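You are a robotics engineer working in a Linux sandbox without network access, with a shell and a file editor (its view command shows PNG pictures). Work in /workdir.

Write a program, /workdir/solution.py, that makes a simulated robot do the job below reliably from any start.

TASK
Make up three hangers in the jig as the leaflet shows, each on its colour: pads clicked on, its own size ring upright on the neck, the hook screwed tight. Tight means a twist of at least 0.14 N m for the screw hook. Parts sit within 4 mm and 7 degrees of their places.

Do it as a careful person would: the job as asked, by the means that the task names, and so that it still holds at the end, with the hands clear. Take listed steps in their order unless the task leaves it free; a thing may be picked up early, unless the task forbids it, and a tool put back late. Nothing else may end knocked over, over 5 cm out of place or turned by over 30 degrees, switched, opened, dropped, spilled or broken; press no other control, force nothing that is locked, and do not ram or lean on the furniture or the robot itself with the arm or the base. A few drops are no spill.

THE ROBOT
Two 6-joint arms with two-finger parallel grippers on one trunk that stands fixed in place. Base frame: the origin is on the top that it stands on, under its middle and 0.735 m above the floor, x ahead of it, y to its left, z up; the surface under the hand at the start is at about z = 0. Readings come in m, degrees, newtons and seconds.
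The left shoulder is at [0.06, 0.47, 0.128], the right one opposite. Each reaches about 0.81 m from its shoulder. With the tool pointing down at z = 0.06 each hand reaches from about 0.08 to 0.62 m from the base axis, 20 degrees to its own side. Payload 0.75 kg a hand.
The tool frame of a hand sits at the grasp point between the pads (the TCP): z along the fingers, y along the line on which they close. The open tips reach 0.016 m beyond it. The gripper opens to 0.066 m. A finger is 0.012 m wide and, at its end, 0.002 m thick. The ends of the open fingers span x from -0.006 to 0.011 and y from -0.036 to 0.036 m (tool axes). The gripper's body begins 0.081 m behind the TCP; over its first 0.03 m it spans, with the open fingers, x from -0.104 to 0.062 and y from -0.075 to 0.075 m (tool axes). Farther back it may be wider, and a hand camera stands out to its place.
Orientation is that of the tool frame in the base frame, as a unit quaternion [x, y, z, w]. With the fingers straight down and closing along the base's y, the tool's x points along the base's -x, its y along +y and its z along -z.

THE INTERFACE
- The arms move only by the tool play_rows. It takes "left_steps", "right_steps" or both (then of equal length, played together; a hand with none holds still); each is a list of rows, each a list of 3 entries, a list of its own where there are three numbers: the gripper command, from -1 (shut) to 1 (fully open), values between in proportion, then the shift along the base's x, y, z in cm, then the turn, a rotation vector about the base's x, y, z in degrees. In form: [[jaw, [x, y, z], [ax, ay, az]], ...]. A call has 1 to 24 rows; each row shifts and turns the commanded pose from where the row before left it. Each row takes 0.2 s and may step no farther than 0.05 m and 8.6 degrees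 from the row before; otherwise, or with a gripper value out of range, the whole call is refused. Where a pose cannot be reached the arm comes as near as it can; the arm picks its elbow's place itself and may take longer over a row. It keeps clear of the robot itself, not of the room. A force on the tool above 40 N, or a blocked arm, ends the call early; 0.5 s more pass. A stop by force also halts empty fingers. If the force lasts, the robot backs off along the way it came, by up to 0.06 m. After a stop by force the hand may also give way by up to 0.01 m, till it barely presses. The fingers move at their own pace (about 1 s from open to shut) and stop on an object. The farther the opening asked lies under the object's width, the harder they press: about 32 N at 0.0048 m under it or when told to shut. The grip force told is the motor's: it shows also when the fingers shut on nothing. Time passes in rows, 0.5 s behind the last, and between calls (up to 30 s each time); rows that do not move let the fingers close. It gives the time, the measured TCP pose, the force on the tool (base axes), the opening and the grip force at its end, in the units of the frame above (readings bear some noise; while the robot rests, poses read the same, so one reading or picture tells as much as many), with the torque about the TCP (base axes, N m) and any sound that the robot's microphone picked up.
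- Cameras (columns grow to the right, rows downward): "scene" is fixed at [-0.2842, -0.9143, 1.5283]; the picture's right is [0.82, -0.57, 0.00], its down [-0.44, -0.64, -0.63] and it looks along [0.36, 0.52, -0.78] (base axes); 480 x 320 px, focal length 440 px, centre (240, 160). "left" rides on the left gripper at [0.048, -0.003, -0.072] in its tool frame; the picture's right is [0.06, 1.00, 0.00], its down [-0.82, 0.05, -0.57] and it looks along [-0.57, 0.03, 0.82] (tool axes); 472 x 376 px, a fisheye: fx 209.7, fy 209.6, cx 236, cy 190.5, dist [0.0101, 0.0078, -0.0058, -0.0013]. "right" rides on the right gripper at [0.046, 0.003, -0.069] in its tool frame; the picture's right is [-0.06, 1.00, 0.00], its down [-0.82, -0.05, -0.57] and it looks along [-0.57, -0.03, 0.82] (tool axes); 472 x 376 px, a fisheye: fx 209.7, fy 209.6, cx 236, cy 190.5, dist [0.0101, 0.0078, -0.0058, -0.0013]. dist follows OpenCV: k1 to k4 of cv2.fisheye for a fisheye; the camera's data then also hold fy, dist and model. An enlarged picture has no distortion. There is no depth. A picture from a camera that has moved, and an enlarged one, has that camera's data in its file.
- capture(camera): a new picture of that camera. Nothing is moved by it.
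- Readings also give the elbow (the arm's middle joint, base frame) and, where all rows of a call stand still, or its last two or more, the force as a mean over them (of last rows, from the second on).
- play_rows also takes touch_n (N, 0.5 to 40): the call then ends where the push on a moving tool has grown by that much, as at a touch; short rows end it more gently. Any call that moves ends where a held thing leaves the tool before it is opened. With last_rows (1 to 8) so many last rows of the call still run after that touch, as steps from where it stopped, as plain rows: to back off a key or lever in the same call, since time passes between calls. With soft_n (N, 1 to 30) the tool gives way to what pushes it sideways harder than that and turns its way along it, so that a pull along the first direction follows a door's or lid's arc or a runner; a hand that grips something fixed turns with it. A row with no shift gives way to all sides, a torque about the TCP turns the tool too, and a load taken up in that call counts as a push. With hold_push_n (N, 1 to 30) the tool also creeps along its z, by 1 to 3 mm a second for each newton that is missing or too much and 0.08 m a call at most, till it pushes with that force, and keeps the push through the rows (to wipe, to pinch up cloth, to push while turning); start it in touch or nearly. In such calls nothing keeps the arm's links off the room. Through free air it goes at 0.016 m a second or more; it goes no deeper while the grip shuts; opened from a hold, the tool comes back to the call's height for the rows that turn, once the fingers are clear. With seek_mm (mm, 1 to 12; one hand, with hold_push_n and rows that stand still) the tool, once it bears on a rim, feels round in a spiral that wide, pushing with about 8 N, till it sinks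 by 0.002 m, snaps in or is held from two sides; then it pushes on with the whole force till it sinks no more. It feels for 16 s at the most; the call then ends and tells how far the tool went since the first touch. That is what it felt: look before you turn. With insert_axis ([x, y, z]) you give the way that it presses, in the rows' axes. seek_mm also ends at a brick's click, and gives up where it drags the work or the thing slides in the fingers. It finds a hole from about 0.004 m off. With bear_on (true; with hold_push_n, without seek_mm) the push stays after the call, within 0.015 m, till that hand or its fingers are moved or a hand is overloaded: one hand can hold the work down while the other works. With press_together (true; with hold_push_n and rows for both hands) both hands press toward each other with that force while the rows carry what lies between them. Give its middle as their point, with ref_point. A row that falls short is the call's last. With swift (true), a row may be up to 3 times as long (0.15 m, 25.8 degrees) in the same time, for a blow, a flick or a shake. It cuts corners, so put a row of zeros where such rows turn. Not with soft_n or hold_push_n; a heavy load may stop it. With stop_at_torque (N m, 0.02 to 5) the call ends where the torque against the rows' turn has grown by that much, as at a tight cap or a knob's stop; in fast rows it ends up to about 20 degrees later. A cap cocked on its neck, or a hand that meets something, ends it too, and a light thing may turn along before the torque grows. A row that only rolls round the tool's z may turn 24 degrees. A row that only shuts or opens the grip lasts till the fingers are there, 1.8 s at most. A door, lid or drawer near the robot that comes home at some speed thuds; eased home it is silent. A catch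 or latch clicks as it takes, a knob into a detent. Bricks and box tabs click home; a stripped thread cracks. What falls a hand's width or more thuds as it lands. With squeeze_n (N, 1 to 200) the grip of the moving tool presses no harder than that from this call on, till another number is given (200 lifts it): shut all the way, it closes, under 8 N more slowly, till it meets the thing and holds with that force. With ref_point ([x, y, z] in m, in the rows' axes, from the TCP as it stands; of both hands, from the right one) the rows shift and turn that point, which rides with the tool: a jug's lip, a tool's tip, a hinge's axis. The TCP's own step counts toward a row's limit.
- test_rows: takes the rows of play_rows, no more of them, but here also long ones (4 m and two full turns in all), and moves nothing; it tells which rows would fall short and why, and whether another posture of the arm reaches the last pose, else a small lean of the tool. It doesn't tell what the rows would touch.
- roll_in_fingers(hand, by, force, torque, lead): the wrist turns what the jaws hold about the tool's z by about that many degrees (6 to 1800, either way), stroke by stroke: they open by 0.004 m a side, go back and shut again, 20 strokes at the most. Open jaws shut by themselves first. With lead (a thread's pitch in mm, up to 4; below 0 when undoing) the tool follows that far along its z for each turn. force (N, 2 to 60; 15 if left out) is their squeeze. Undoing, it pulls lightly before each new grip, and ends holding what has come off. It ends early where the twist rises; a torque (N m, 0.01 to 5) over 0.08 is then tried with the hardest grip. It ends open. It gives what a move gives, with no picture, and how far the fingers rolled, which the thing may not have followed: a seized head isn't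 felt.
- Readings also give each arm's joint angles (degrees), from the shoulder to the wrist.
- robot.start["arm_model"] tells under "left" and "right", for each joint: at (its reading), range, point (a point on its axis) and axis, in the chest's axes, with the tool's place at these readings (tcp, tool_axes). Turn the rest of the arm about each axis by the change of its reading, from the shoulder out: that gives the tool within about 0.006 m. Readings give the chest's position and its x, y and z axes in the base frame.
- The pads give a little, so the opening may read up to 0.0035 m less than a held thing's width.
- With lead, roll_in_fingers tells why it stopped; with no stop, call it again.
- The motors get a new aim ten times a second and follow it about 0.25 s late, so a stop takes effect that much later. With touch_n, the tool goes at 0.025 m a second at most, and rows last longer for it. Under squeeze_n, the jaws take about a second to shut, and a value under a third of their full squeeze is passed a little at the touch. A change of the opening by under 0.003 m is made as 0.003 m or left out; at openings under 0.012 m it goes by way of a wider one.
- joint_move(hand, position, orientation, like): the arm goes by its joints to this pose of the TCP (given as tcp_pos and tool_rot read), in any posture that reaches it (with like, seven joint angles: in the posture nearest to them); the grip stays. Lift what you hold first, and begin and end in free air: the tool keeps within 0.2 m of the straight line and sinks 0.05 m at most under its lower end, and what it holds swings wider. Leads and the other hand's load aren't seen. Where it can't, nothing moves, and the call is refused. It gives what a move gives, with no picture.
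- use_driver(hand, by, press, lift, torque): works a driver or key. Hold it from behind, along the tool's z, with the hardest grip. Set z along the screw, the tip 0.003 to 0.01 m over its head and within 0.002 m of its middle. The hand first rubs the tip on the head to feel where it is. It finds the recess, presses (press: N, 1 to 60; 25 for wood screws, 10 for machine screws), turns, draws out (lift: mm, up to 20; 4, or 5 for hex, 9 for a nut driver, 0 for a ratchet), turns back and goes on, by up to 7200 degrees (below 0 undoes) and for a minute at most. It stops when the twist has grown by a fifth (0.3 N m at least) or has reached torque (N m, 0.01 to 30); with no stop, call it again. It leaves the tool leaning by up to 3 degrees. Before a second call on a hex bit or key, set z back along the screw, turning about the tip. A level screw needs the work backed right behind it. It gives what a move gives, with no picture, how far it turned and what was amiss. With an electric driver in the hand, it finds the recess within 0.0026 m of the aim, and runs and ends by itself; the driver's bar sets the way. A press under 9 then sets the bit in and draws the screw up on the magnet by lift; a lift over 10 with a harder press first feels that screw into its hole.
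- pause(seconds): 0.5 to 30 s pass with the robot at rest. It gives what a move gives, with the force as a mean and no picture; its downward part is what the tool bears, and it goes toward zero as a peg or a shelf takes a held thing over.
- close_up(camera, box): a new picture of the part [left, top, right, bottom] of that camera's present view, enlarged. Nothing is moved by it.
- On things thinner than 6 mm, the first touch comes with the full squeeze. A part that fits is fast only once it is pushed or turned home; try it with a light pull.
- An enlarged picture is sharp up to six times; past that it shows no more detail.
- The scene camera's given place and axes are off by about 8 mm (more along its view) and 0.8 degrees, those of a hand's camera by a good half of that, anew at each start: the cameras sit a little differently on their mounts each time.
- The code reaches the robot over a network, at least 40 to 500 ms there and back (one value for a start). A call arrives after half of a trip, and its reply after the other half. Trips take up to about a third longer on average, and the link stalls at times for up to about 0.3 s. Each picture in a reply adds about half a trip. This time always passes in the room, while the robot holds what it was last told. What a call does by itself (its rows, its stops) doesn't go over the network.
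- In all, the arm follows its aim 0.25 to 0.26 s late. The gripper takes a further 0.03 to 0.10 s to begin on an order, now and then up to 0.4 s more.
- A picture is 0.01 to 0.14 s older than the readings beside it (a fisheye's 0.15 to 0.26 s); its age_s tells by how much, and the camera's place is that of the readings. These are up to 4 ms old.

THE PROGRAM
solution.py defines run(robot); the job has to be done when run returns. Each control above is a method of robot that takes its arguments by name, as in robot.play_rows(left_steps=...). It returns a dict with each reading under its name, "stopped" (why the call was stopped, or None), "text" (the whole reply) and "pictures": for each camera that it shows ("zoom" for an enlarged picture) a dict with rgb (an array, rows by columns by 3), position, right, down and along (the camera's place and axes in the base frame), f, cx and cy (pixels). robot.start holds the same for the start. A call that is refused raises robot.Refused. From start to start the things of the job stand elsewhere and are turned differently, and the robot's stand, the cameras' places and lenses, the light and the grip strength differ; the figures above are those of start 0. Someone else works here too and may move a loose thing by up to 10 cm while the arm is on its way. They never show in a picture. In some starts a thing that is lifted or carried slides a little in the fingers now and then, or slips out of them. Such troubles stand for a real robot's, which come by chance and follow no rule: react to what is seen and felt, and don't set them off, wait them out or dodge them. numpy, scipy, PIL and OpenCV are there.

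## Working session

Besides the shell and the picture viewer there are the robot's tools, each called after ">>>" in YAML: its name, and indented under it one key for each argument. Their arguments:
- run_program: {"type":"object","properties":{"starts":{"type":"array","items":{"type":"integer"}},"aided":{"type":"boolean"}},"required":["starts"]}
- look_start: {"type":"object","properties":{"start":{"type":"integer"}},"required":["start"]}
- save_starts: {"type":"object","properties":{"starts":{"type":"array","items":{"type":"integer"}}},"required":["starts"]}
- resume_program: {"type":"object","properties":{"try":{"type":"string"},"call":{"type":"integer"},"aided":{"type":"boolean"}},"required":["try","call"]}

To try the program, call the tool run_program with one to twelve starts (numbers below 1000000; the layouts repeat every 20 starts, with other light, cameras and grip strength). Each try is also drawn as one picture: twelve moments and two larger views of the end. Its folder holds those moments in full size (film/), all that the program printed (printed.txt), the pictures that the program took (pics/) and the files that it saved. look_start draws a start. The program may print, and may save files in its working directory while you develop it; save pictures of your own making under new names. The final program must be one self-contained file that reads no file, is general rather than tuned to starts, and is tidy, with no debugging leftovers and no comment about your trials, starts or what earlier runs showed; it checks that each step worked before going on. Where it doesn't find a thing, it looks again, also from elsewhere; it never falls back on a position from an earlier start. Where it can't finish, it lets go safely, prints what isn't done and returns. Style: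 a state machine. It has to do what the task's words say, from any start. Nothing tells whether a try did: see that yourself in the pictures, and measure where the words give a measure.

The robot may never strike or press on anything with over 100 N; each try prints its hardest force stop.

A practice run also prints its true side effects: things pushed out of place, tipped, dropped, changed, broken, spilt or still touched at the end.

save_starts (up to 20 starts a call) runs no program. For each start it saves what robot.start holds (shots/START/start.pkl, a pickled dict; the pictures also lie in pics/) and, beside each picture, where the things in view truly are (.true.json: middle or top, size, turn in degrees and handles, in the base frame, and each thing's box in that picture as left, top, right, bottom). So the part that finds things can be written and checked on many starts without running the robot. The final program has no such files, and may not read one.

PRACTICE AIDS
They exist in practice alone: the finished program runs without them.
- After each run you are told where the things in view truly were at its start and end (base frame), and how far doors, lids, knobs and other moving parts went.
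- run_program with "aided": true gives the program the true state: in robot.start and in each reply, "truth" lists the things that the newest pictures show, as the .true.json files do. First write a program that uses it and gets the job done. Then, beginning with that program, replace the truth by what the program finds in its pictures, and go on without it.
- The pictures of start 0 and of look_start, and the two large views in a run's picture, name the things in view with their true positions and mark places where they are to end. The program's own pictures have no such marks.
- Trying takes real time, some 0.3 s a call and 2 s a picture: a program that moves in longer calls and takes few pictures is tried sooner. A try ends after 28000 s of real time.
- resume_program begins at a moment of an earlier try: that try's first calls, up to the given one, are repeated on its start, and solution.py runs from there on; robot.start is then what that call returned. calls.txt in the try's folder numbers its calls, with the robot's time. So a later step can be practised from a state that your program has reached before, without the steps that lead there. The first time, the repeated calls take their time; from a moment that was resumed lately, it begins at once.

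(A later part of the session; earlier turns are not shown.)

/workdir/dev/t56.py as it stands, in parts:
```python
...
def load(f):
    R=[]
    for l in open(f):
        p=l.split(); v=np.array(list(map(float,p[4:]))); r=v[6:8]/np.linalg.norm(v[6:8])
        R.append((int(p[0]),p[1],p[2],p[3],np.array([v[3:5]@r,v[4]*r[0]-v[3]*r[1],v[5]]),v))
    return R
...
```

```bash
cd /workdir && cat src/f_arm.py
```

```text
from e_kinematics import *  # DEV


# ---------------------------------------------------------------------------------------------
# One arm: moving, gripping and looking
# ---------------------------------------------------------------------------------------------

WIDE = 0.066
JOINT = np.eye(6)
CHANCE = np.random.default_rng(0)


def sag(joints):
    """By how many degrees the joints would hang under their aims if they had no friction."""
    return np.array([0, 2.35 * norm(links(joints)[1][:2]), 0.45, 0, 0.1, 0])


def stiction(joints):
    """How many degrees an aim has to lead before its joint follows."""
    return np.array([0.08, 1.65 * norm(links(joints)[1][:2]), 0.42, 0.12, 0.25, 0.18])


class Trouble(Exception):
    """A step did not go as planned."""


class Link:
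    """Passes calls on to the robot, and keeps its newest readings and what it has heard."""

    def __init__(self, robot):
        self.robot = robot
        self.readings = robot.start
        self.sounds = []

    def call(self, control, **arguments):
        try:
            reply = getattr(self.robot, control)(**arguments)
        except self.robot.Refused as refusal:
            raise Trouble(f"{control} was refused: {refusal}") from None
        if "time" in reply:
            self.readings = reply
            self.sounds += [line for line in reply["text"].splitlines() if line.startswith("heard")]
        return reply

    def heard(self, sound):
        return any(sound in line for line in self.sounds)


class Arm:
    def __init__(self, link, side):
        self.link, self.side = link, side
        self.signs = np.array([-1, 1, 1, -1, 1, -1]) if side == "left" else np.ones(6)
        self.kinematics = Kinematics(pose(SHOULDERS[side]))
        self.lens = View(link.readings["pictures"][side])
        self.mount = inv(self.read_pose()) @ self.lens.frame
        self.aim = self.neutral
        self.opening = WIDE
        self.view = None
        self.target = self.joints
        self.mishaps = np.zeros((0, 6))

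    def reading(self, name):
        return self.link.readings[f"{self.side}_{name}"]

    def read_pose(self):
        return pose(self.reading("tcp_pos"), Rotation.from_quat(self.reading("tool_rot")).as_matrix())

    @property
    def joints(self):
        """The joint readings, made finer by the reading of the tool's pose."""
        joints = np.delete(self.reading("joint angles"), 2) * self.signs
        tool = links(joints)[2]
        weights = np.array([1e4] * 3 + [1e3] * 3)
        slopes = 100 * differences(tool, links(joints + np.eye(6) / 100)[2]) * weights
        miss = differences(tool, pose(-SHOULDERS[self.side]) @ self.read_pose()) * weights
        return joints + np.linalg.solve(slopes @ slopes.T + np.eye(6) * 1100, slopes @ miss)

    @property
    def neutral(self):
        """The aim under which no joint tends to move."""
        joints = self.joints
        return joints - sag(joints)

    @property
    def tool(self):
        return self.kinematics.tool(self.joints)

    @property
    def width(self):
        return self.reading("grip_width")

    def note_mishap(self):
        self.mishaps = np.vstack([self.mishaps, self.target])

    def wariness(self, joints):
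        """A cost that grows with the number of mishaps in postures like these."""
        apart = np.abs(joints[..., None, :] - self.mishaps).max(-1)
        return 1.5 * np.exp(-(apart / 25) ** 2).sum(-1) ** 2

    # Moving

    def anchor(self, joints=None):
        """In free air, gives the robot its aim outright, since stops, pushes and long ways shift the aim.

        Given a posture, the arm goes there by its joints, as it can even with a straight elbow.
        """
        aim = self.neutral if joints is None else joints - sag(joints)
        told = links(aim)[2]
        with contextlib.suppress(Trouble):
            self.link.call("joint_move", hand=self.side, position=(told[:3, 3] + SHOULDERS[self.side]).tolist(),
                           orientation=Rotation.from_matrix(told[:3, :3]).as_quat().tolist(),
                           like=np.insert(aim * self.signs, 2, 0).tolist())
            self.aim = aim

    def play(self, aims, **options):
        """Plays one row for each aim. Tells whether they all ran."""
        jaw = float(np.clip(2 * self.opening / WIDE - 1, -1, 1))
        for first in range(0, len(aims), 24):
            batch = np.array([self.aim, *aims[first:first + 24]])
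            told = links(batch)[2]
            rows = [[jaw, (100 * (b - a)[:3, 3]).tolist(), turn_of(b[:3, :3] @ a[:3, :3].T).tolist()]
                    for a, b in zip(told, told[1:])]
            reply = self.link.call("play_rows", **{f"{self.side}_steps": rows}, **options)
            self.aim = batch[-1]
            if reply["stopped"] or "out of reach" in reply["text"]:
                self.aim = self.neutral
                return False
        return True

    def aims_along(self, path, stride):
        """Aims that draw the joints along a path in spite of their sag and friction."""
        aims, before = [], self.joints
        pull = (self.aim - self.neutral) / stiction(before)
        for joints in path:
            change = joints - before
            pull = pull + (np.sign(change) - pull) * np.clip((np.abs(change) - 0.02) / 0.08, 0, 1)
            last, before = (aims or [self.aim])[-1], joints
            for count in itertools.count(1):
                steps = np.linspace(last, joints - sag(joints) + pull * stiction(joints), count + 1)
                told = links(steps)[2]
                moves = differences(told[:-1], told[1:])
                if (np.linalg.norm(moves[:, :3], axis=1).max() < stride
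                        and np.linalg.norm(moves[:, 3:], axis=1).max() < math.radians(8.3)):
                    break
            aims += list(steps[1:])
        return aims

    def follow(self, path, stride=0.04, rest=1, **options):
        """Moves through joint angles. Tells whether it ran to the end."""
        self.target = path[-1]
        aims = self.aims_along(path, stride)
        return self.play(aims + aims[-1:] * rest, **options)

    def line(self, start, goal, step=0.012):
        distance, degrees = gap(start, goal)
        count = max(1, math.ceil(distance / step), math.ceil(degrees / 6))
        return self.kinematics.joints(np.array([blend(start, goal, k / count) for k in range(1, count + 1)]))

    def slide(self, goal, step=0.012, **options):
        """Moves the tool along a straight line. Tells whether it ran to the end."""
        path = self.line(self.tool, goal, step)
        if leeway(path).min() < min(-4, leeway(self.joints) - 1):
            raise Trouble("the way is out of reach")
        return self.follow(path, **options)

    def drift(self, goal):
        """How far to the side the tool is apt to stray on its way down from a goal that it has just slid to."""
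        outward = unit((goal - self.kinematics.shoulder)[:3, 3] * (X + Y))
        return 0.6 * (self.tool - goal)[:3, 3] * (X + Y) + 0.5 * MM * outward

    def shift(self, way, **options):
        """Moves the aim by a vector of the world, leaving the joints to trail as they do."""
        told = links(self.aim)[2]
        way = self.kinematics.shoulder[:3, :3].T @ way
        count = math.ceil(norm(way) / (4 * MM))
        return self.play([solve(pose(way * k / count) @ told) for k in range(1, count + 1)], **options)

    def limbs_clear(self, room, joints, girth):
        """Which postures keep the arm's links off things, and the hand off the arm's own foot."""
        elbow, wrist, hand = links(joints + np.degrees(self.kinematics.values[6:12]))
        tools = self.kinematics.tool(joints)
        crook = hinge(2, joints[..., 0]) @ hinge(1, joints[..., 1]) @ (UPPER_ARM * Z)
        limb = np.stack([crook] + [elbow + share * (wrist - elbow) for share in (0, 0.4, 0.6, 0.8, 1)], -2)
        limb = np.concatenate([put(self.kinematics.shoulder, limb),
                               (tools[..., :3, 3] - 0.16 * tools[..., :3, 2])[..., None, :]], -2)
        clear = (limb[..., 2] - room.level(limb, girth)).min(-1) > girth
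        for back, radius in ((0, 0.148), (0.09, 0.186)):
            x, y, z = np.moveaxis(hand[..., :3, 3] - back * hand[..., :3, 2], -1, 0)
            clear &= (np.hypot(x, y) > radius) | (z > 0.08)
        return clear

    def clear(self, room, joints, opening, margin, under=None, load=None, girth=0.04):
        """Which postures keep the arm, the hand and its load off things."""
        tools = self.kinematics.tool(joints)
        clear = self.limbs_clear(room, joints, girth) & room.admits(tools, opening, margin, under)
        return clear if load is None else clear & (room.headroom(tools, load, margin) > margin)

    def route(self, room, start, goal, load=None):
        """A clear path between two postures, by way of raised or random ones where need be."""
        opening, ends = max(self.opening, self.width), np.array([start, goal])
        tools = self.kinematics.tool(ends)
        astray = ends.mean(0) + CHANCE.uniform(-1, 1, (120, 6)) * (np.ptp(ends, axis=0) / 2 + (15, 30, 30, 15, 25, 0))
        stops = np.vstack([*(self.kinematics.joints(lifted(tools, rise)) for rise in (0.02, 0.05, 0.1, 0.16)),
                           *(ends - JOINT[1] * up for up in (5, 12, 22, 38)),
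                           astray[(leeway(astray) > 8) & self.clear(room, astray, opening, 0.05, 0.1)][:30]])
        stops = np.vstack([ends, stops[leeway(stops) > min(leeway(ends).min(), 0)]])

        def passable(a, b, margin, girth):
            path = np.linspace(stops[a], stops[b], 2 + int(np.abs(stops[b] - stops[a]).max() / 1.5))
            way = np.min(np.linalg.norm(self.kinematics.tool(path)[:, None, :3, 3] - tools[:, :3, 3], axis=2)
                         + np.abs(path[:, None] - ends).max(2) * MM, axis=1)
            midway, throughout = path[way > max(2.5 * margin, 0.008)], path[way > 0.008]
            return (self.clear(room, midway, opening, margin, None, load, girth).all()
                    and self.clear(room, throughout, opening, min(margin, 0.003), None, load, 0.65 * girth).all())

        for margin, girth in ((0.035, 0.04), (0.02, 0.04), (0.008, 0.04), (0.003, 0.03), (0, 0.02)):
            lengths, passed = np.linalg.norm(stops[:, None] - stops, axis=2) + 15, set()
            while True:
                onward, nodes = dijkstra(lengths, indices=1, return_predecessors=True)[1], [0]
                if onward[0] < 0:
                    break
                while nodes[-1] != 1:
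                    nodes.append(onward[nodes[-1]])
                for a, b in set(zip(nodes, nodes[1:])) - passed:
                    if not passable(a, b, margin, girth):
                        lengths[a, b] = lengths[b, a] = np.inf
                        break
                    passed.add((a, b))
                else:
                    return stops[nodes[1:]]
        return None

    def travel(self, room, goal, load=None):
        self.anchor()
        self.target = goal
        path = self.route(room, self.joints, goal, load)
        if path is None:
            raise Trouble("there is no clear way")
        if not self.follow(path, rest=2):
            raise Trouble(f"the arm did not get there: {self.link.readings['stopped'] or 'out of reach'}")
        self.anchor()

    def grip(self, opening, **options):
        self.opening = opening
        self.play([self.aim] * 2, **options)
        return self.width

    def pinch(self):
        """Shuts the fingers on a thing, and keeps them centred at full squeeze."""
        self.grip(max(self.grip(0) - 5.2 * MM, 0))

    def twist(self, degrees, torque, advance):
        """Rolls the tool clockwise by up to so many degrees, and moves it on along its axis as it does.

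        Tells whether it met that torque.
        """
        def bearing():
            return -np.dot(self.reading("wrist_torque"), self.read_pose()[:3, 2])

        end, slowly = self.joints[5] + degrees, False
        for _ in range(40):
            left = (JOINT_HIGH[5] + 4 if slowly else end) - self.joints[5]
            if left < 4 or bearing() >= torque:
                break
            if slowly:
                self.play([self.aim + JOINT[5] * 4])
            else:
                goal = self.kinematics.joints(backed(self.tool, -advance * left / 180))
                goal[5] = self.joints[5] + left
                # The torque is watched about the first row's axis, so that row has to be a roll.
                self.follow([self.joints + (goal - self.joints) / 8, goal], rest=0, stop_at_torque=0.15)
                slowly = "torque" in (self.link.readings["stopped"] or "")
        met = bearing() >= torque
        if slowly:
            self.play([self.aim - JOINT[5] * 6])
        return met

    def withdraw(self, room):
        """Draws the hand back and up, if it is among things. An arm that is hemmed in rises and swings free."""
        opening = max(self.opening, self.width)
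        for _ in range(3):
            path = self.line(self.tool, lifted(backed(self.tool, 0.015), 0.015))
            if room.admits(self.tool, opening, 0.02):
                break
            if leeway(path).min() < -4 or not self.limbs_clear(room, path[-1], 0.03):
                path = self.line(self.tool, lifted(self.tool, 0.015))
            if leeway(path).min() > -4:
                self.follow(path)
        if not self.clear(room, self.joints, opening, 0, girth=0.025):
            postures = self.joints - JOINT[1] * 15 + np.outer(sorted(range(-30, 31, 3), key=abs), JOINT[0])
            self.follow(postures[[0, np.argmax(self.clear(room, postures, opening, 0.01))]])

    # Looking

    def look(self, points=None, least=60):
        """A picture, enlarged round the points if there are any."""
        if points is None:
            picture = self.link.call("capture", camera=self.side)["pictures"][self.side]
        else:
            lens = self.lens
            lens.frame = self.tool @ self.mount
            pixels = lens.pixels(points)
            half = min(max(np.ptp(pixels, axis=0).max() / 2 + 8, least / 2), 140)
            middle = np.clip((pixels.min(0) + pixels.max(0)) / 2, half, [lens.width - half, lens.height - half])
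            box = [int(value) for value in (*(middle - half), *(middle + half))]
            picture = self.link.call("close_up", camera=self.side, box=box)["pictures"]["zoom"]
        view = View(picture)
        view.joints = self.joints
        view.fingers = fingers_at(self.width)
        self.pose_view(view)
        self.view = view if points is None else self.view
        return view

    def viewpoint(self, room, spot, distance, slant=0, side=None):
        """The cost and the posture of a clear view of a spot, at a slant from above and from that side."""
        ways = np.array([(tilt, yaw, roll) for tilt in range(max(slant - 24, 0), slant + 25, 12)
                         for yaw in range(0, 360, 30 if tilt else 360) for roll in range(0, 360, 20)])
        cameras = np.tile(pose(spot), (len(ways), 1, 1))
        cameras[:, :3, :3] = hinge(2, ways[:, 1]) @ hinge(1, ways[:, 0]) @ hinge(2, ways[:, 2]) @ DOWNWARD
        joints = self.kinematics.joints(cameras @ pose(-Z * distance) @ spin(X * -22) @ inv(self.mount))
        costs = np.abs(ways[:, 0] - slant) / 10 + np.abs(joints - self.joints).max(1) / 150
        costs += 3 / (1 + leeway(joints).clip(0) / 2) + (0 if side is None else np.abs(wrap(ways[:, 1] - side)) / 30)
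        costs += self.wariness(joints)
        costs[(leeway(joints) < 2) | ~self.clear(room, joints, WIDE, 0.02)] = np.inf
        return costs.min(), joints[np.argmin(costs)]

    def pose_view(self, view):
        """Sets a view where the newest knowledge of the arm has it."""
        view.tool = self.kinematics.tool(view.joints)
        view.frame = view.tool @ self.mount
        view.screens = [(shape, inv(self.mount) @ place, 1.5 * MM) for shape, place in view.fingers]

    def find_mount(self):
        """Fits the fingers in the hand's own pictures, which tells how the camera sits on the hand."""
        views = []
        for opening in (0.02, 0.043, WIDE):
            self.grip(opening)
            whole = self.link.call("capture", camera=self.side)["pictures"][self.side]
            middle = self.link.call("close_up", camera=self.side, box=[126, 100, 346, 320])["pictures"]["zoom"]
            for picture in (whole, middle):
                views.append(View(picture))
                views[-1].frame, views[-1].fingers = self.mount, fingers_at(self.width)
        pivot = pose(self.mount[:3, 3])
        options = dict(parts=lambda view: [(shape, inv(pivot) @ place) for shape, place in view.fingers],
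                       spread=np.array([0.004] * 3 + [0.4] * 3), only=lambda points: points[:, 2] > -0.0285, pitch=4)
        rough = Fit(views[::2], pivot=pivot, reaches=(28, 16, 8, 4), **options)
        fit = Fit(views, pivot=rough.pivot, reaches=(6, 4, 3), **options)
        if fit.share > 0.6:
            self.mount = pivot @ inv(fit.pivot) @ self.mount
        return fit.share > 0.6

    def take_bearings(self, view, others=(), guesses=(np.eye(4),), least=0.6):
        """Fits the bench in a view, and learns from that where the tool is."""
        spread = np.minimum(self.kinematics.spread(view.joints), [0.008] * 3 + [3] * 3)
        blur = 3 * (spread[:3].max() / 0.25 + math.radians(spread[3:].max())) * view.focal[0]
        reaches = [reach for reach in (25, 12) if reach < 2 * blur] + [5, 3]
        best = None
        for guess in guesses:
            tool = view.tool @ guess
            view.frame = tool @ self.mount
            fit = Fit([view], [(BENCH, inv(tool))], tool, 3 * spread, reaches, others)
            if best is None or fit.share > best[0].share:
                best = fit, tidy(inv(fit.motion) @ tool)
            if fit.share > 0.75:
                break
        fit, tool = best
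        found = fit.share > least and fit.count > 60 and gap(tool, view.tool)[0] < 4.5 * norm(spread[:3])
        if found:
            self.kinematics.learn(view.joints, tool, fit.doubt)
        self.pose_view(view)
        return found

    def overview(self, others):
        """A whole picture, set right by the bench in it even if the bench has shifted."""
        view, known = self.look(), self.kinematics
        if not self.take_bearings(view, others):
            self.kinematics = known.loosened()
            if not self.take_bearings(view, others, least=0.72):
                self.kinematics = known
                self.pose_view(view)
        return view
```

View /workdir/start0/pics/000_scene.png

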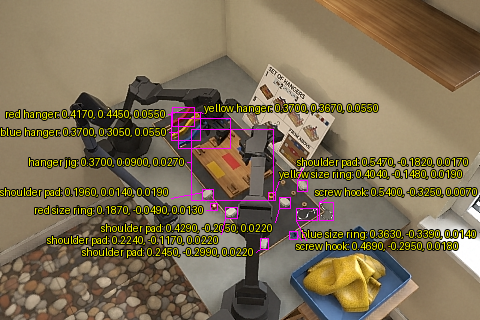

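```bash
cd /workdir && cat dev/harness.py && cat /tmp/y.py && cat src/d_parts.py | sed -n 1,99p
```

```text
"""Runs the job with a trace, overlays and checkpoints."""
import sys,pickle,os,time,functools,copyreg; sys.path[:0]=['/workdir/dev']
import shutil,glob
if os.path.basename(os.getcwd())[:3].isdigit() and not os.path.exists('src'): shutil.copytree('/workdir/src','src',ignore=shutil.ignore_patterns('__pycache__'))
sys.path.insert(0,'/workdir/src')
import k_job,i_find,f_arm,j_plan,h_kinds
from k_job import *
from lib import Log
from vis import draw
np.set_printoptions(suppress=True,linewidth=200,precision=1)
SHAPES=[BENCH,SURROUNDINGS,STAND,*FINGERS.values(),*HANGERS.values(),*RINGS.values(),PAD,HOOK,*KINDS]
class P(pickle.Pickler):
    def persistent_id(s,o):
        if isinstance(o,(Shape,Kind)):
            for n,x in enumerate(SHAPES):
                if x is o: return n
        if isinstance(o,Log): return -1
class U(pickle.Unpickler):
    def persistent_load(s,n): return SHAPES[n] if n>=0 else None
Room.__getstate__=lambda s:dict(heights=s.heights.astype(np.float32),widened={})
import gzip
def dump(job,name):
    with gzip.open(name,'wb',1) as f: P(f).dump(job)
def undump(name): return U(gzip.open(name)).load()
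TR=[None]; JOB=[None]; N=[0]
def tr(*a):
    if TR[0]: print(*a,file=TR[0],flush=True)
def fmt(T): return '%s %s'%(np.round(T[:3,3]*1e3,1),np.round(turn_of(T)).astype(int))
def snap(view,items,name,text):
    N[0]+=1; os.makedirs('v',exist_ok=True)
    cv2.imwrite(f'v/{N[0]:03d}_{name}.jpg',draw(view,items,1,200/np.percentile(view.rgb,98),pitch=7,text=text)); return N[0]
_match=Scene.match
def match(s,view,part,places,*a,**k):
    if TR[0]: os.makedirs('m',exist_ok=True); dump((view,part,list(places),a,[p for p in s.parts if p is not part],sys._getframe(1).f_code.co_name),f'm/{N[0]+1:03d}.gz')
    f=_match(s,view,part,places,*a,**k)
    n=snap(view,[(part.shape,f.place)],part.kind.name,'%.2f'%f.score)
    d=gap(places[3 if len(places)==7 else 0],f.place)
    tr('    v%d %s %s %.2f/%d at %s tilt %.0f moved %.1f/%.0f'%(n,part.kind.name,'ok' if f.good else 'NO',f.score,f.count,np.round(put(f.place,part.kind.middle)*1e3,1),angle(f.place[:3,2],Z),d[0]*1e3,d[1])); return f
Scene.match=match
_ls=i_find.lettering_sense
def ls(view,ring):
    r=_ls(view,ring); tr('      letters',r); return r
i_find.lettering_sense=ls
LAST=[None]
_ph=Job.place_hanger
def ph(s,holder,place):
    b=sys._getframe(1).f_locals.get('best')
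    if b: LAST[0]=b
    return _ph(s,holder,place)
Job.place_hanger=ph
_sl=Arm.slide
def sl(s,goal,*a,**k):
    before=s.tool; r=_sl(s,goal,*a,**k); fr=sys._getframe(1)
    if TR[0]: print(s.link.robot.n,s.side,fr.f_code.co_name,fr.f_lineno-fr.f_code.co_firstlineno,*np.round(np.concatenate([goal[:3,3]-before[:3,3],s.tool[:3,3]-goal[:3,3],goal[:3,3]-s.kinematics.shoulder[:3,3]])*1e3,2),*np.round(s.joints-s.kinematics.joints(goal),3),*np.round(s.kinematics.joints(goal),2),*np.round(s.kinematics.joints(goal)-s.kinematics.joints(before),2),file=open('slides.txt','a'))
    return r
Arm.slide=sl
_fh=Job.follow_hanger
def fh(s,holder,views,*a):
    if TR[0]: os.makedirs('m',exist_ok=True); dump((views,holder.part,holder.place,[p for p in s.scene.parts if p is not holder.part]),f'm/f{N[0]+1:03d}.gz')
    r=_fh(s,holder,views,*a); n=snap(views[-1],[(holder.part.shape,holder.part.place)],'follow','')
    tr('    v%d follow %.2f'%(n,r),np.round(holder.part.place[:3,3]*1e3,1),'lean %.1f'%angle(holder.part.place[:3,2],Z)); return r
Job.follow_hanger=fh
_tb=Arm.take_bearings
def tb(s,view,*a,**k):
    before=s.tool; r=_tb(s,view,*a,**k)
    if JOB[0] and JOB[0].scene and (not r or gap(before,s.tool)[0]>.0006): tr('    bearings',r,'%.1f'%(gap(before,s.tool)[0]*1e3))
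    return r
Arm.take_bearings=tb
_call=Link.call
def call(s,control,**kw):
    r=_call(s,control,**kw)
    if 'time' in r:
        ex=[x[:120] for x in r['text'].splitlines() if x.startswith(('heard','stopped')) or 'out of reach' in x]
        if ex: tr('    !',s.robot.n,*ex)
    return r
Link.call=call
_fg=Job.height_over_seat
def fg(s):
    import linecache; fr=sys._getframe(1)
    if fr.f_code.co_name=='has_sunk_to':
        tr('    peck',np.round((put(s.arm.tool,s.held[:3,3])-s.seat.place[:3,3])*1e3,1),s.arm.reading('ft_force'),s.arm.width)
    return _fg(s)
Job.height_over_seat=fg
_tw=Arm.twist
def tw(s,*a):
    q=s.joints[5]; r=_tw(s,*a); tr('    twist %.0f>%.0f'%(q,s.joints[5]),r,s.width); return r
Arm.twist=tw
_sh=Arm.shift
def sh(s,*a,**k):
    r=_sh(s,*a,**k); tr('    shift',np.round(put(s.tool,TIP)*1e3,1),s.reading('ft_force')); return r
Arm.shift=sh
STATES='calibrate survey make_room read_ring choose approach grasp carry put_down insert check press screw review hold_aside resume straighten recover unload inspect finish'.split()
STOP=[lambda job,name:False]
def wrapped(name):
    f=getattr(Job,name)
    @functools.wraps(f)
    def g(s):
        rb=s.link.robot
        if name not in('calibrate','grasp','carry','approach'): dump(s,f'ck/{rb.n:04d}_{name}.gz')
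        if STOP[0](s,name): tr('STOP',rb.n); return None
        tr('%d t%.0f %s'%(rb.n,s.link.readings['time'],name)); t=time.process_time()
        try: r=f(s)
        except Trouble as e: tr('  TROUBLE',e); raise
        if name in('choose','make_room') and r.__name__ in('approach','read_ring'):
            m=s.move; tr('  >',s.seat.name if name=='choose' else 'aside '+m.part.kind.name,m.arm.side,'cost %.1f'%m.cost,'final' if m.final else 'rest %s'%fmt(m.goal),'from',np.round(m.part.centre*1e3),'lean %.0f'%angle((m.part.place@m.grip)[:3,2],-Z),'cpu %.0f'%(time.process_time()-t))
        return r
    setattr(Job,name,g)
for n in STATES: wrapped(n)
def modern(job):
    for a in job.arms: a.__dict__.setdefault('mishaps',np.zeros((0,6))); a.__dict__.setdefault('target',a.joints)
    if job.scene:
        b=Room([(BENCH,np.eye(4))]); job.scene.supports=b,b.trimmed()
        for p in job.scene.parts: p.__dict__.setdefault('seen_from',p.centre+Z*.3)
def go(robot,ck=None,state=None,stop=None):
    os.makedirs('ck',exist_ok=True); TR[0]=open('trace.txt','w')
    if stop: STOP[0]=stop
    rb=Log(robot)
    if ck:
        run,n=ck; f=sorted(glob.glob(f'/workdir/runs/{run}/ck/{n:04d}_{state or "*"}.gz'),key=os.path.getmtime)[0]
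        job=undump(f); job.link.robot=rb; rb.n=n; state=os.path.basename(f)[5:-3]
        for k,v in dict(holders=[x for x in job.seats if x.holder is x],paused=None,inspected=False).items(): job.__dict__.setdefault(k,v)
        for x in job.seats: x.__dict__.setdefault('doubted',False)
        modern(job)
        if job.move: job.move.__dict__.setdefault('frees',None)
    else: job=Job(rb); state='calibrate'
    JOB[0]=job; sys.stdout=TR[0]; job.run(getattr(job,state)); dump(job,'ck/end.gz')
    tr('END t%.0f'%job.link.readings['time'],'calls',rb.n,'cpu %.0f'%time.process_time(),'troubles',job.troubles)
def spy(robot,test,until=1e9):
    """After each play_rows, traces the truth of the things that pass a test."""
    inner=Link.call
    def call(s,control,**kw):
        r=inner(s,control,**kw)
        if control=='play_rows' and s.robot.n<=until:
            t=robot.capture(camera='scene').get('truth',[]); t=t['things'] if isinstance(t,dict) else t
            a=JOB[0].arm
            tr('      spy',s.robot.n,np.round(a.tool[:3,3]*1e3,1),'q6 %.0f'%a.joints[5],a.reading('ft_force'),a.reading('wrist_torque'),'w%.1f'%(a.width*1e3),' | '.join('%s %s y%s t%s'%(x['name'],np.round(np.array(x['centre'])*1e3,1),x.get('yaw'),x.get('tilt')) for x in t if test(x)))
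        return r
    Link.call=call
import sys; sys.path.insert(0,'/workdir/dev')
from harness import *
for d in sorted(glob.glob('/workdir/runs/04[0-9]*')+glob.glob('/workdir/runs/05[0-4]*')):
    f=d+'/ck/end.gz'
    if not os.path.exists(f): continue
    try: job=undump(f)
    except Exception as e: continue
    out=[]
    for s in job.seats:
        if s.kind is HOOK_KIND and s.part and s.fast: out.append('%s %.0f'%(s.name[12:15],wrap(heading((inv(s.place)@s.part.place)[:3,0]),180)))
    if out: print(os.path.basename(d),out)
from c_models import *  # DEV


# ---------------------------------------------------------------------------------------------
# The parts. Each has z up as it sits in the finished hanger, and x along the hanger.
# ---------------------------------------------------------------------------------------------

NECK_TOP, COLLAR_TOP, PEG_AT, PEG_TOP, ARM_TOP = 88.2, 72.3, 114.0, 33.0, 26.0
CHANNEL_TOP, PAD_TOP, PAD_END = 9.0, 21.0, 22.76
RING_RADIUS, RING_TOP = 13.5, 14.6
STUB, LOOP_AT, LOOP_RADIUS, WIRE = 12.0, 50.0, 21.0, 2.1


def make_hanger(colour):
    hanger = Shape(1.5)
    sections = [(13, 44.2, 72, 5.87), (22, 42.5, 70.2, 5.87), (31, 38, 65.5, 5.87), (42, 29.8, 57, 5.87),
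                (55, 18.2, 44.6, 5.87), (66, 9.1, 35.6, 5.87), (74, 4.3, 30.3, 5.87), (82, 1.4, 27.1, 5.87),
                (90, 0, ARM_TOP, 5.87), (136, 0, ARM_TOP, 5.87), (140, 2.8, 21.7, 4.74)]
    bevel = 0.84
    half = np.array([[(x, side * y, z) for side in (1, -1) for y, z in (
        (wide - bevel, low), (wide, low + bevel), (wide, high - bevel), (wide - bevel, high))[::side]]
        for x, low, high, wide in sections])
    loops = np.concatenate([half[::-1] * [-1, 1, 1], half])
    hanger.loft(loops, colour, 60, solid=False)
    for pair in zip(loops, loops[1:]):
        hanger.lump(pair)
    hanger.lathe([(11.04, 68.2), (11.04, COLLAR_TOP)], ANY, spacing=0.7)
    hanger.lathe([(7.46, COLLAR_TOP - 1), (7.46, NECK_TOP)], ANY, spacing=0.7)
    hanger.mark(circle(3.38, NECK_TOP, 16), DARK, 0.7)
    for end in (-1, 1):
        hanger.lathe([(3, ARM_TOP - 1), (3, PEG_TOP - 1.5), (2, PEG_TOP)], ANY, (end * PEG_AT, 0, 0), 16, spacing=0.7)
    return hanger


def pad_plan():
    way = circle(1, 0, 40) @ turn(Z * 4.5)
    return way * (np.abs(way) ** 3.5).sum(1, keepdims=True) ** (-1 / 3.5) * (22.9, 17, 0)


def make_pad():
    pad = Shape(2.5)
    plan = pad_plan()
    profile = (0.97, 0), (1, 11.1), (0.8, 17.9), (0.5, 19.9), (0.1, PAD_TOP)
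    loops = np.array([plan * scale + Z * z for scale, z in profile])
    pad.loft(loops, PALE, 70, solid=False)
    pad.samples = pad.samples[(np.abs(pad.samples[:, 1]) > 6.7 * MM) | (pad.samples[:, 2] > CHANNEL_TOP * MM)]
    for side in (-1, 1):
        channel = (-6.5, 0), (-6.5, CHANNEL_TOP), (6.5, CHANNEL_TOP), (6.5, 0)
        mouth = np.array([(side * PAD_END, y, z) for y, z in channel])
        pad.edges(mouth[:-1], mouth[1:], np.tile(side * X, (3, 1)), np.array([Y, -Z, -Y]), PALE, 1, 0.8)
        lip = np.array([(-PAD_END, side * 6.5, 0), (PAD_END, side * 6.5, 0)])
        pad.edges(lip[:1], lip[1:], -Z[None], -side * Y[None], PALE, 1, 1.5)
        foot = np.vstack([plan[side * plan[:, 1] > 6.5], lip])
        pad.lump([foot * 0.97, foot + Z * 11])
    hole = circle(3.3, CHANNEL_TOP - 0.3, 16)
    ahead = np.roll(hole, -1, 0)
    pad.edges(hole, ahead, np.tile(-Z, (16, 1)), unit((hole + ahead) * (X + Y)), DARK, 2, 0.6)
    loops[0, :, 2] = CHANNEL_TOP
    pad.lump(loops)
    return pad


def make_ring(colour):
    ring = Shape(1)
    profile = [(8.1, 0), (RING_RADIUS, 0), (RING_RADIUS, RING_TOP), (8.1, RING_TOP)]
    ring.lathe(profile + profile[:1], colour, solid=False)
    ring.samples[np.hypot(*ring.samples[:, :2].T) < 10 * MM, 12] = ANY
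    loops = np.array([circle(radius, z, 16) for radius, z in profile])
    for k in range(16):
        ring.lump(loops[:, [k - 1, k]])
    return ring


def wire_path():
    """The middle line of the hook, from the flange to the open end."""
    steps = np.radians(np.linspace(-39, 206, 13))
    loop = LOOP_RADIUS * np.column_stack([np.cos(steps), 0 * steps, np.sin(steps)]) + Z * LOOP_AT
    return np.vstack([Z * 4, Z * 22, loop])


def make_hook():
    hook = Shape(1.3)
    path = wire_path()
    legs = unit(np.diff(path, axis=0))
    along = unit(np.vstack([legs[:1], legs[1:] + legs[:-1], legs[-1:]]))
    across = np.cross(Y, along) / np.append(1, (along[1:] * legs).sum(1))[:, None]
    rim = circle(WIRE, 0, 12)
    loops = path[:, None] + rim[:, :1] * across[:, None] + rim[:, 1:2] * Y
    hook.loft(loops, METAL, 179, solid=False)
    for pair in zip(loops, loops[1:]):
        hook.lump(pair)
    hook.lathe([(10, 0), (10, 3), (3, 5)], METAL, spacing=0.7)
    hook.lathe([(2, -STUB), (3, 1.5 - STUB), (3, 0.5)], METAL, sides=16, crease=179, spacing=0.7)
    return hook


HANGERS = {colour: make_hanger(colour) for colour in PATCHES}
RINGS = {colour: make_ring(colour) for colour in PATCHES}
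PAD, HOOK = make_pad(), make_hook()
```

```bash
cd /workdir && cat src/h_kinds.py && cat src/j_plan.py && cat runs/064_start75/printed.txt | head -40
```

```text
from g_setup import *  # DEV


# ---------------------------------------------------------------------------------------------
# Kinds of parts: how they can lie, and how they can be held
# ---------------------------------------------------------------------------------------------

TIP = np.array([3.5, 0, 16]) * MM
TIPPINGS = [np.array([turn((a * step, b * step, 0)) for a in range(-2, 3) for b in range(-2, 3)])
            for step in (3, 3, 3, 3, 3, 3, 1, 0.5)]


def pinches(point, closing, leans, width, cost=0.0, depth=0.0, along=-Z):
    """Grips that close along a line through a point, the fingers leaning about that line.

    The fingertips go past the point by depth. Each grip is (tool pose, width, cost).
    """
    grips = []
    for side, lean in itertools.product((1, -1), leans):
        fingers = turn(closing * lean) @ along
        rotation = np.column_stack([np.cross(side * closing, fingers), side * closing, fingers])
        grips.append((pose(np.multiply(point, MM) - rotation @ (TIP - Z * depth * MM), rotation), width * MM, cost))
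    return grips


class Kind:
    """What parts of one sort have in common.

    rests lists how such a part can lie on a level top, as rotation vectors; the first two are steady.
    twins are the turns about its own z that leave it as good as it was; alike tells what they make of each grip.
    least_share is how much of its outline a picture has to show where it is thought to be.
    slack is by how many degrees it may seem askew on its seat; the tilt of a ring shows poorly.
    """

    def __init__(self, name, shapes, count, least_share, weight_at, rests, twins, grips):
        self.name, self.shapes, self.count, self.least_share = name, shapes, count, least_share
        self.slack = 15 if name == "ring" else 6.5
        self.middle = Z * weight_at * MM
        self.twins = np.array([spin(Z * yaw) for yaw in twins])
        self.grips, self.widths, self.costs = map(np.array, zip(*grips))
        flat = self.grips.reshape(-1, 16)
        self.alike = np.array([cKDTree(flat).query((twin @ self.grips).reshape(-1, 16))[1] for twin in self.twins])
        shape = next(iter(shapes.values()))
        self.hull = Lump(np.vstack([lump.points for lump in shape.lumps])).points
        points = np.vstack([self.hull, shape.samples[:, :3]])
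        self.points = points[np.unique(np.floor(points / (3 * MM)), axis=0, return_index=True)[1]]
        self.rests = [self.laid(turn(vector), np.zeros(3)) for vector in rests]

    def laid(self, rotation, spot):
        """The pose, so turned, that has its middle over a spot and its lowest point at that height."""
        return pose(spot - rotation @ self.middle * (X + Y) - Z * (self.hull @ rotation[2]).min(), rotation)

    def settled(self, place, room):
        """The pose into which the part tips from this one, on what stands below."""
        centre, rotation = put(place, self.middle), place[:3, :3]
        for tilts in TIPPINGS:
            spokes = (self.points - self.middle) @ np.swapaxes(tilts @ rotation, 1, 2)
            heights = (room.level(spokes + centre) - spokes[..., 2]).max(1)
            best = np.argmin(heights - 10 * MM * tilts[:, 2, 2])
            rotation = tilts[best] @ rotation
        return pose((*centre[:2], heights[best]), rotation) @ pose(-self.middle)


HANGER_KIND = Kind(
    "hanger", HANGERS, 3, 0.55, 33, [(0, 0, 0), (84, 0, 0)], (0, 180),
    [*pinches((27, 0, 51), Y, range(-20, 41, 10), 11.7), *pinches((-27, 0, 51), Y, range(-40, 21, 10), 11.7),
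     *pinches((60, 0, 27), Y, range(-40, 41, 10), 11.7, 5), *pinches((-60, 0, 27), Y, range(-40, 41, 10), 11.7, 5),
     *pinches((0, 0, 81), X, (*range(-75, -29, 15), *range(30, 76, 15)), 14.9, 4, depth=3)])
PAD_KIND = Kind(
    "pad", {ANY: PAD}, 6, 0.56, 10, [(0, 0, 0), (180, 0, 0), (90, 0, 0), (0, 90, 0)], (0, 180),
    [*pinches((0, 0, 4.5), Y, range(-50, 51, 10), 33.6), *pinches((0, 0, 8), Y, range(-50, 51, 10), 33.6, 1),
     *pinches((0, 0, 7), Y, (*range(-180, -59, 15), *range(60, 180, 15)), 33.6, 2, depth=2),
     *pinches((0, 0, 10), X, range(-180, 180, 15), 45, 3, depth=3),
     *(grip for skew in (-12, 12) for grip in pinches((0, 0, 7), turn(X * skew) @ Y, range(-180, 180, 15), 34, 6, 1,
                                                      turn(X * skew) @ -Z))])
RING_KIND = Kind(
    "ring", RINGS, 3, 0.55, RING_TOP / 2, [(0, 0, 0), (90, 0, 0)], range(0, 360, 15),
    [grip for yaw in range(0, 180, 15) for grip in
     pinches((0, 0, RING_TOP / 2), turn(Z * yaw) @ Y, range(-180, 180, 15), 27, depth=2.5)])
HOOK_KIND = Kind(
    "hook", {ANY: HOOK}, 3, 0.39, 24, [(99, 0, 0), (-99, 0, 0)], (0, 180),
    [*(grip for yaw, (depth, cost) in itertools.product(range(-30, 31, 10), ((5, 0), (3, 2))) for grip in pinches(
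        (0, 0, 1.5), turn(Z * yaw) @ X, (*range(-135, -44, 10), *range(45, 136, 10)), 20, cost + abs(yaw) / 20, depth)),
     *pinches((0, 0, 15), X, (*range(-115, -44, 10), *range(45, 116, 10)), 2 * WIRE, 4, depth=3),
     *(grip for radial in hinge(1, -np.arange(-10, 191, 20)) @ X for grip in pinches(
         LOOP_RADIUS * radial + LOOP_AT * Z, radial, (*range(-130, -49, 10), *range(50, 131, 10)), 2 * WIRE, 5,
         depth=1.2, along=-np.cross(radial, Y)))])
KINDS = (HANGER_KIND, PAD_KIND, RING_KIND, HOOK_KIND)


class Part:
    def __init__(self, kind, colour, place):
        self.kind, self.colour, self.place = kind, colour, place
        self.shape = kind.shapes[colour]
        self.seen_from = lifted(place, 0.3)[:3, 3]
        self.top_known = kind is not RING_KIND
        self.chances_to_shift = 0 if kind is HANGER_KIND else 2

    @property
    def centre(self):
        return put(self.place, self.kind.middle)
from i_find import *  # DEV


# ---------------------------------------------------------------------------------------------
# Choosing an arm and a grip, and a place to set a part down where one grip will not do
# ---------------------------------------------------------------------------------------------

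APPROACH = 0.035
REGRIP = 4.0
REST_SPOTS = np.array([(-222, 0), (-222, -90), (-222, 90), (-60, -230), (40, -250), (-90, -330), (0, 240), (10, -350),
                       (-222, -200), (0, 330), (-225, 200), (-235, -300)]) * MM
ASLANT = spin(X * 30)
PROPS = [*(((-BOARD[0] - 10.6, y, 0), 90) for y in range(-330, 271, 30)),
         *(((end * 95.3, y, BOARD_TOP), end * 90) for end in (-1, 1) for y in RACK)]


def strain(arm, room, tools, width):
    """How ill each tool pose suits the arm for taking or leaving a thing that wide; inf where it cannot."""
    flat = tools.reshape(-1, 4, 4)
    costs = np.full(len(flat), np.inf)
    chosen = np.flatnonzero(flat[:, 2, 2] < -0.1)
    ways = np.stack([flat[chosen], backed(flat[chosen], APPROACH), lifted(flat[chosen], APPROACH)])
    joints = arm.kinematics.joints(ways)
    slack = leeway(joints).min(0)
    for first in range(0, len(chosen), 2000):
        batch = first + np.flatnonzero(slack[first:first + 2000] > 1)
        for way, margin, under in ((0, 1 * MM, 0), (1, 3 * MM, 2 * MM), (2, 3 * MM, 2 * MM)):
            batch = batch[arm.clear(room, joints[way, batch], width + 7 * MM, margin, under)]
        roomy = arm.clear(room, joints[0, batch], width + 14 * MM, 4 * MM, 0)
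        lean = np.degrees(np.arccos(-flat[chosen[batch], 2, 2].clip(-1, 1)))
        stretch = (62 - joints[:, batch, 2].min(0)).clip(0)
        costs[chosen[batch]] = ((lean / 35) ** 2 + 2 * ~roomy + 4 / (1 + slack[batch] / 2) + (stretch / 8) ** 2
                                + arm.wariness(joints[0, batch]))
    return costs.reshape(tools.shape[:-2])


def grip_costs(arms, room, kind, places):
    """The strain for each place of a part, each arm and each grip."""
    costs = np.empty((len(places), len(arms), len(kind.grips)))
    for (n, arm), width in itertools.product(enumerate(arms), np.unique(kind.widths)):
        chosen = kind.widths == width
        costs[:, n, chosen] = strain(arm, room, places[:, None] @ kind.grips[chosen], width)
    return costs


def aslant(places):
    return np.isclose(places[..., 2, 2], ASLANT[2, 2])


def propped_places(room, ground):
    """Poses of a pad on its side, in which the board's edge or the rack keeps it from rolling onto its dome."""
    places = [PAD_KIND.laid(turn(Z * yaw) @ turn(X * 90), np.multiply(spot, MM)) for spot, yaw in PROPS]
    return [place for place, points in ((place, put(place, PAD_KIND.points)) for place in places)
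            if (room.level(points, 0.012) == ground.level(points, 0.012)).all()]


def rest_places(room, ground, kind, spots=5):
    """Poses in which a part can be left on free and level spots. A pad may be left to tip onto its feet."""
    places = []
    for spot in REST_SPOTS:
        level = float(ground.level(spot))
        free = []
        for rest in kind.rests[:2] + [ASLANT] * (kind is PAD_KIND):
            span = 360 // len(kind.twins) if abs(rest[2, 2]) > 0.99 else 360
            for yaw in range(0, span, 30):
                place = kind.laid(turn(Z * yaw) @ rest[:3, :3], np.append(spot, level))
                points = put(place, kind.points)
                if room.level(points, 0.02).max() < level + MM and ground.level(points).min() > level - MM:
                    free.append(place)
        places += [free] * bool(free)
    return np.reshape(sum(places[:spots], propped_places(room, ground) if kind is PAD_KIND else []), (-1, 4, 4))


def ease(arms, room, part):
    """The least strain with which a part can be taken."""
    return (grip_costs(arms, room, part.kind, part.place[None]) + part.kind.costs).min()


class Move:
    """One part taken with one grip, to be left at a goal: its seat if final, else a place to rest.

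    frees is the part, if any, that is to be moved aside while this one is in the air.
    """

    def __init__(self, cost, part, arm, grip, goal, final):
        self.cost, self.part, self.arm, self.goal, self.final = cost, part, arm, goal, final
        self.grip, self.width = part.kind.grips[grip], part.kind.widths[grip]
        self.origin, self.unloadings, self.frees = part.place, 0, None


def plan_move(arms, scene, parts, goals=np.zeros((0, 4, 4))):
    """The best next move to bring one of the parts to one of the goals.

    Without goals, the part is only to be got out of the way. None if there is no move.
    A grip on bare wire will do to move a part aside, but is too unsteady for fitting it.
    """
    kind, room = parts[0].kind, scene.room(*parts)
    takes = np.array([grip_costs(arms, scene.room(part), kind, part.place[None])[0] for part in parts]) + kind.costs

    def with_twins(costs):
        return np.min([costs[..., alike] for alike in kind.alike], 0)

    def best(places, leaves, final):
        if not len(places):
            return Move(np.inf, parts[0], None, 0, None, final)
        totals = takes[:, None] + leaves
        part, place, arm, grip = np.unravel_index(np.argmin(totals), totals.shape)
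        return Move(totals.min(), parts[part], arms[arm], grip, places[place], final)

    leaves = with_twins(grip_costs(arms, room, kind, goals)) + np.where(kind.widths < 5 * MM, np.inf, 0)
    move = best(goals, leaves, True)
    if move.cost > takes.min() + REGRIP + 2 + leaves.min(initial=np.inf) or not np.isfinite(move.cost):
        rests = rest_places(scene.room(), scene.ground, kind)
        retakes = grip_costs(arms, room, kind, rests)
        stops = values = with_twins(retakes) + REGRIP * aslant(rests)[:, None, None]
        onward = leaves.min(0, initial=np.inf)
        for _ in range(3 * bool(len(goals))):
            values = stops + (retakes + kind.costs + onward).min((1, 2), keepdims=True) + REGRIP
            onward = np.minimum(onward, values.min(0, initial=np.inf))
        move = min(move, best(rests, values, False), key=lambda option: option.cost)
    return move if np.isfinite(move.cost) else None


def plan_lift(arms, scene, hanger, riders, part):
    """A move that takes a hanger out of the jig, so that the other hand can get at a part beside it."""
    costs = grip_costs(arms, scene.room(hanger), HANGER_KIND, hanger.place[None])[0] + HANGER_KIND.costs
    costs += [[ease([helper], scene.room(part, hanger, *riders), part)] for helper in arms[::-1]]
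    arm, grip = np.unravel_index(np.argmin(costs), costs.shape)
    move = Move(costs.min(), hanger, arms[arm], grip, hanger.place, True)
    move.frees = part
    return move


def crown(arm, room, hook):
    """The cost and the tool pose for turning a hook: the slot between the fingers over the top of its loop."""
    top = put(hook.place, Z * (LOOP_AT + LOOP_RADIUS) * MM)
    outward = unit((top - arm.kinematics.shoulder[:3, 3]) * (X + Y))
    for lean in range(0, 41, 2):
        along = turn(np.cross(outward, Z) * lean) @ -Z
        closing = unit(np.cross(along, hook.place[:3, 0]))
        tools = np.array([pose(top - along * 8 * MM, np.column_stack([np.cross(y, along), y, along]))
                          for y in (closing, -closing)])
        joints = arm.kinematics.joints(tools)
        first = np.argmin(np.where(joints[:, 5] < JOINT_LOW[5], np.inf, joints[:, 5]))
        stroke = np.linspace(joints[first], joints[first] * (1 - JOINT[5]) + JOINT[5] * JOINT_HIGH[5], 12)
        raised = arm.kinematics.joints(lifted(tools[first], APPROACH))
        if joints[first, 2] > 62 and leeway(raised) > -1 and arm.clear(room, stroke, 0.025, 2 * MM).all():
            return lean, tools[first]
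    return np.inf, None
```

```bash
cd /workdir && cat runs/064_start75/trace.txt | head -40; ls runs/064_start75 runs/060_start75; grep -n "peck" -B3 -A3 runs/048_start75/trace.txt | tail -60; cat solution.py | head -3; python3 -c "
import json
d=json.load(open('shots/0/pics/'+[f for f in __import__('os').listdir('shots/0/pics') if 'true' in f][0]))
print(json.dumps(d)[:1500])"
```

```text
runs/060_start75:
calls.txt
ck
film
film.png
log.pkl
m
pics
printed.txt
slides.txt
solution.py
src
trace.txt
v

runs/064_start75:
calls.txt
film
film.png
out.txt
pics
printed.txt
solution.py
259-    v106 ring ok 0.71/191 at [ 80.9   1.3 109.9] tilt 0 moved 1.2/0
--
273-501 t649 insert
274-    v111 ring ok 0.77/181 at [ -2.8  -1.2 138.8] tilt 1 moved 0.2/1
275-    v112 follow 0.86 [ 0.9 -0.  31. ] lean 0.4
276:    peck [-0.4 -0.3  7.9] [6.6, 9.5, 1.2] 0.0241
277-    v113 ring ok 0.75/169 at [  0.1  -0.4 118.3] tilt 1 moved 0.2/1
278-    v114 ring ok 0.74/170 at [  0.   -0.4 118.4] tilt 1 moved 0.1/1
279:    peck [-0.3 -0.2  7.8] [6.6, 9.5, 1.2] 0.0241
280-509 t657 check
281-    v115 follow 0.80 [ 0.3  0.4 31. ] lean 0.1
282-    v116 ring ok 0.73/211 at [  0.9   0.6 109.8] tilt 0 moved 1.1/0
--
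290-525 t680 insert
291-    v119 ring ok 0.77/206 at [-83.2   2.  137.6] tilt 0 moved 0.1/0
292-    v120 follow 0.76 [-79.9   1.   31. ] lean 0.1
293:    peck [ 3.6  0.4 15.9] [0.4, 0.6, 8.2] 0.025
294-    v121 ring ok 0.78/207 at [-80.4   0.9 141.1] tilt 0 moved 0.0/0
295-    v122 follow 0.74 [-80.4   0.9  31.1] lean 0.2
296:    peck [ 2.6  0.9 15.7] [0.6, 2.5, 9.4] 0.0248
297-    v123 ring ok 0.79/213 at [-80.   -0.4 142.8] tilt 2 moved 0.2/2
298-    v124 follow 0.75 [-80.2   1.   31.1] lean 0.1
299:    peck [-0.2 -0.4  7.9] [0.6, 0.6, 1.8] 0.0246
300-    v125 ring ok 0.60/162 at [-79.4   0.9 117.6] tilt 5 moved 1.8/5
301-    v126 ring ok 0.63/152 at [-79.    1.1 117.4] tilt 8 moved 2.6/9
302:    peck [1.2 0.1 6.9] [0.6, 0.6, 1.8] 0.0246
303-545 t700 check
304-    v127 follow 0.78 [-79.9   0.9  31. ] lean 0.1
305-    v128 ring ok 0.70/205 at [-80.3   1.7 110.1] tilt 0 moved 1.1/10
--
314-    v131 hook ok 0.55/168 at [ 78.4  -0.6 176.8] tilt 0 moved 0.7/0
315-    v132 hook ok 0.61/169 at [ 78.6  -0.5 176.7] tilt 0 moved 0.3/1
316-    v133 follow 0.90 [79.  -0.5 31. ] lean 0.3
317:    peck [0.  0.2 6.4] [1.4, 1.1, 6.3] 0.0183
318-    v134 hook ok 0.67/160 at [ 79.4  -0.2 149.7] tilt 2 moved 0.2/2
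319:    peck [0.1 0.2 6.5] [1.4, 1.1, 6.3] 0.0183
320-569 t733 check
321-    v135 follow 0.88 [79.1 -0.4 31. ] lean 0.3
322-    v136 hook ok 0.55/257 at [ 77.8  -0.5 149.6] tilt 1 moved 1.4/13
--
354-686 t998 insert
355-    v143 hook ok 0.64/244 at [ -0.6   0.7 178.1] tilt 0 moved 0.4/1
356-    v144 follow 0.59 [-0.8 -0.3 31. ] lean 0.4
357:    peck [0.3 0.  6. ] [-0.9, -0.5, 4.5] 0.0183
358-    v145 hook ok 0.63/244 at [ -1.1  -0.3 149.2] tilt 1 moved 0.3/0
359:    peck [0.6 0.1 6.1] [-0.9, -0.5, 4.5] 0.0183
360-693 t1006 check
361-    v146 follow 0.80 [-1.2  0.1 31. ] lean 0.3
362-    v147 hook ok 0.66/273 at [ -2.5   0.1 149.2] tilt 0 moved 0.8/0
--
406-    v158 hook ok 0.50/232 at [-80.2   0.5 177.4] tilt 0 moved 0.2/0
407-    v159 hook ok 0.52/232 at [-80.3   0.6 177.6] tilt 1 moved 0.5/1
408-    v160 follow 0.92 [-79.8   0.8  31. ] lean 0.5
409:    peck [ 0.8 -0.4  5.9] [-1.0, -1.2, 4.3] 0.0181
410-    v161 hook ok 0.53/233 at [-77.5   0.5 149.3] tilt 1 moved 0.5/0
411-    v162 hook ok 0.54/233 at [-77.5   0.5 149.3] tilt 1 moved 0.5/0
412:    peck [ 1.2 -0.2  6.1] [-1.0, -1.2, 4.3] 0.0181
413-835 t1299 check
414-    v163 follow 0.89 [-79.8   0.5  31. ] lean 0.1
415-    v164 hook ok 0.63/290 at [-80.3   0.3 149. ] tilt 0 moved 0.5/0
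"""Makes up three hangers in the jig: hangers in, pads clicked on, rings on the necks, hooks screwed tight.

The hand cameras find everything by fitting the edges of known shapes. The arms are calibrated on the jig,
{"time_s": 0.0, "things": [{"name": "yellow hanger", "centre": [0.37, 0.367, 0.055], "size": [0.28, 0.022, 0.088], "yaw": 0.0, "tilt": 0, "foot_top_z": [0.011, 0.099], "box": [171, 112, 200, 140]}, {"name": "yellow size ring", "centre": [0.404, -0.148, 0.019], "size": [0.027, 0.027, 0.015], "yaw": -45.0, "tilt": 0, "foot_top_z": [0.011, 0.026], "box": [268, 192, 275, 200]}, {"name": "red hanger", "centre": [0.417, 0.445, 0.055], "size": [0.28, 0.022, 0.088], "yaw": 3.0, "tilt": 0, "foot_top_z": [0.011, 0.099], "box": [172, 107, 194, 126]}, {"name": "red size ring", "centre": [0.187, -0.049, 0.013], "size": [0.027, 0.027, 0.015], "yaw": -85.0, "tilt": 90, "foot_top_z": [-0.005, 0.03], "box": [210, 203, 217, 210]}, {"name": "blue hanger", "centre": [0.37, 0.305, 0.055], "size": [0.28, 0.022, 0.088], "yaw": 0.0, "tilt": 0, "foot_top_z": [0.011, 0.099], "box": [178, 118, 230, 148]}, {"name": "blue size ring", "centre": [0.363, -0.339, 0.014], "size": [0.027, 0.027, 0.015], "yaw": -43.0, "tilt": 36, "foot_top_z": [-0.003, 0.031], "box": [289, 231, 297, 239]}, {"name": "screw hook", "centre": [0.514, -0.002, 0.017], "size": [0.047, 0.02, 0.086], "yaw": 138.0, "tilt": 97, "foot_top_z": [-0.001, 0.036]}, {"name": "shoulder pad", "centre": [0.429, -0.205, 0.022], "size": [0.044, 0.034, 0.021], "yaw": 100.0, "tilt": 0, "foot_top_z": [0.011, 0.032], "box": [279, 197, 290, 208]}, {"name": "shoulder pad", "centre": [0.547, -0.182, 0.017], "size": [0.044, 0.034, 0.021], "yaw": 72.0, "tilt"cat: runs/064_start75/trace.txt: No such file or directory
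```

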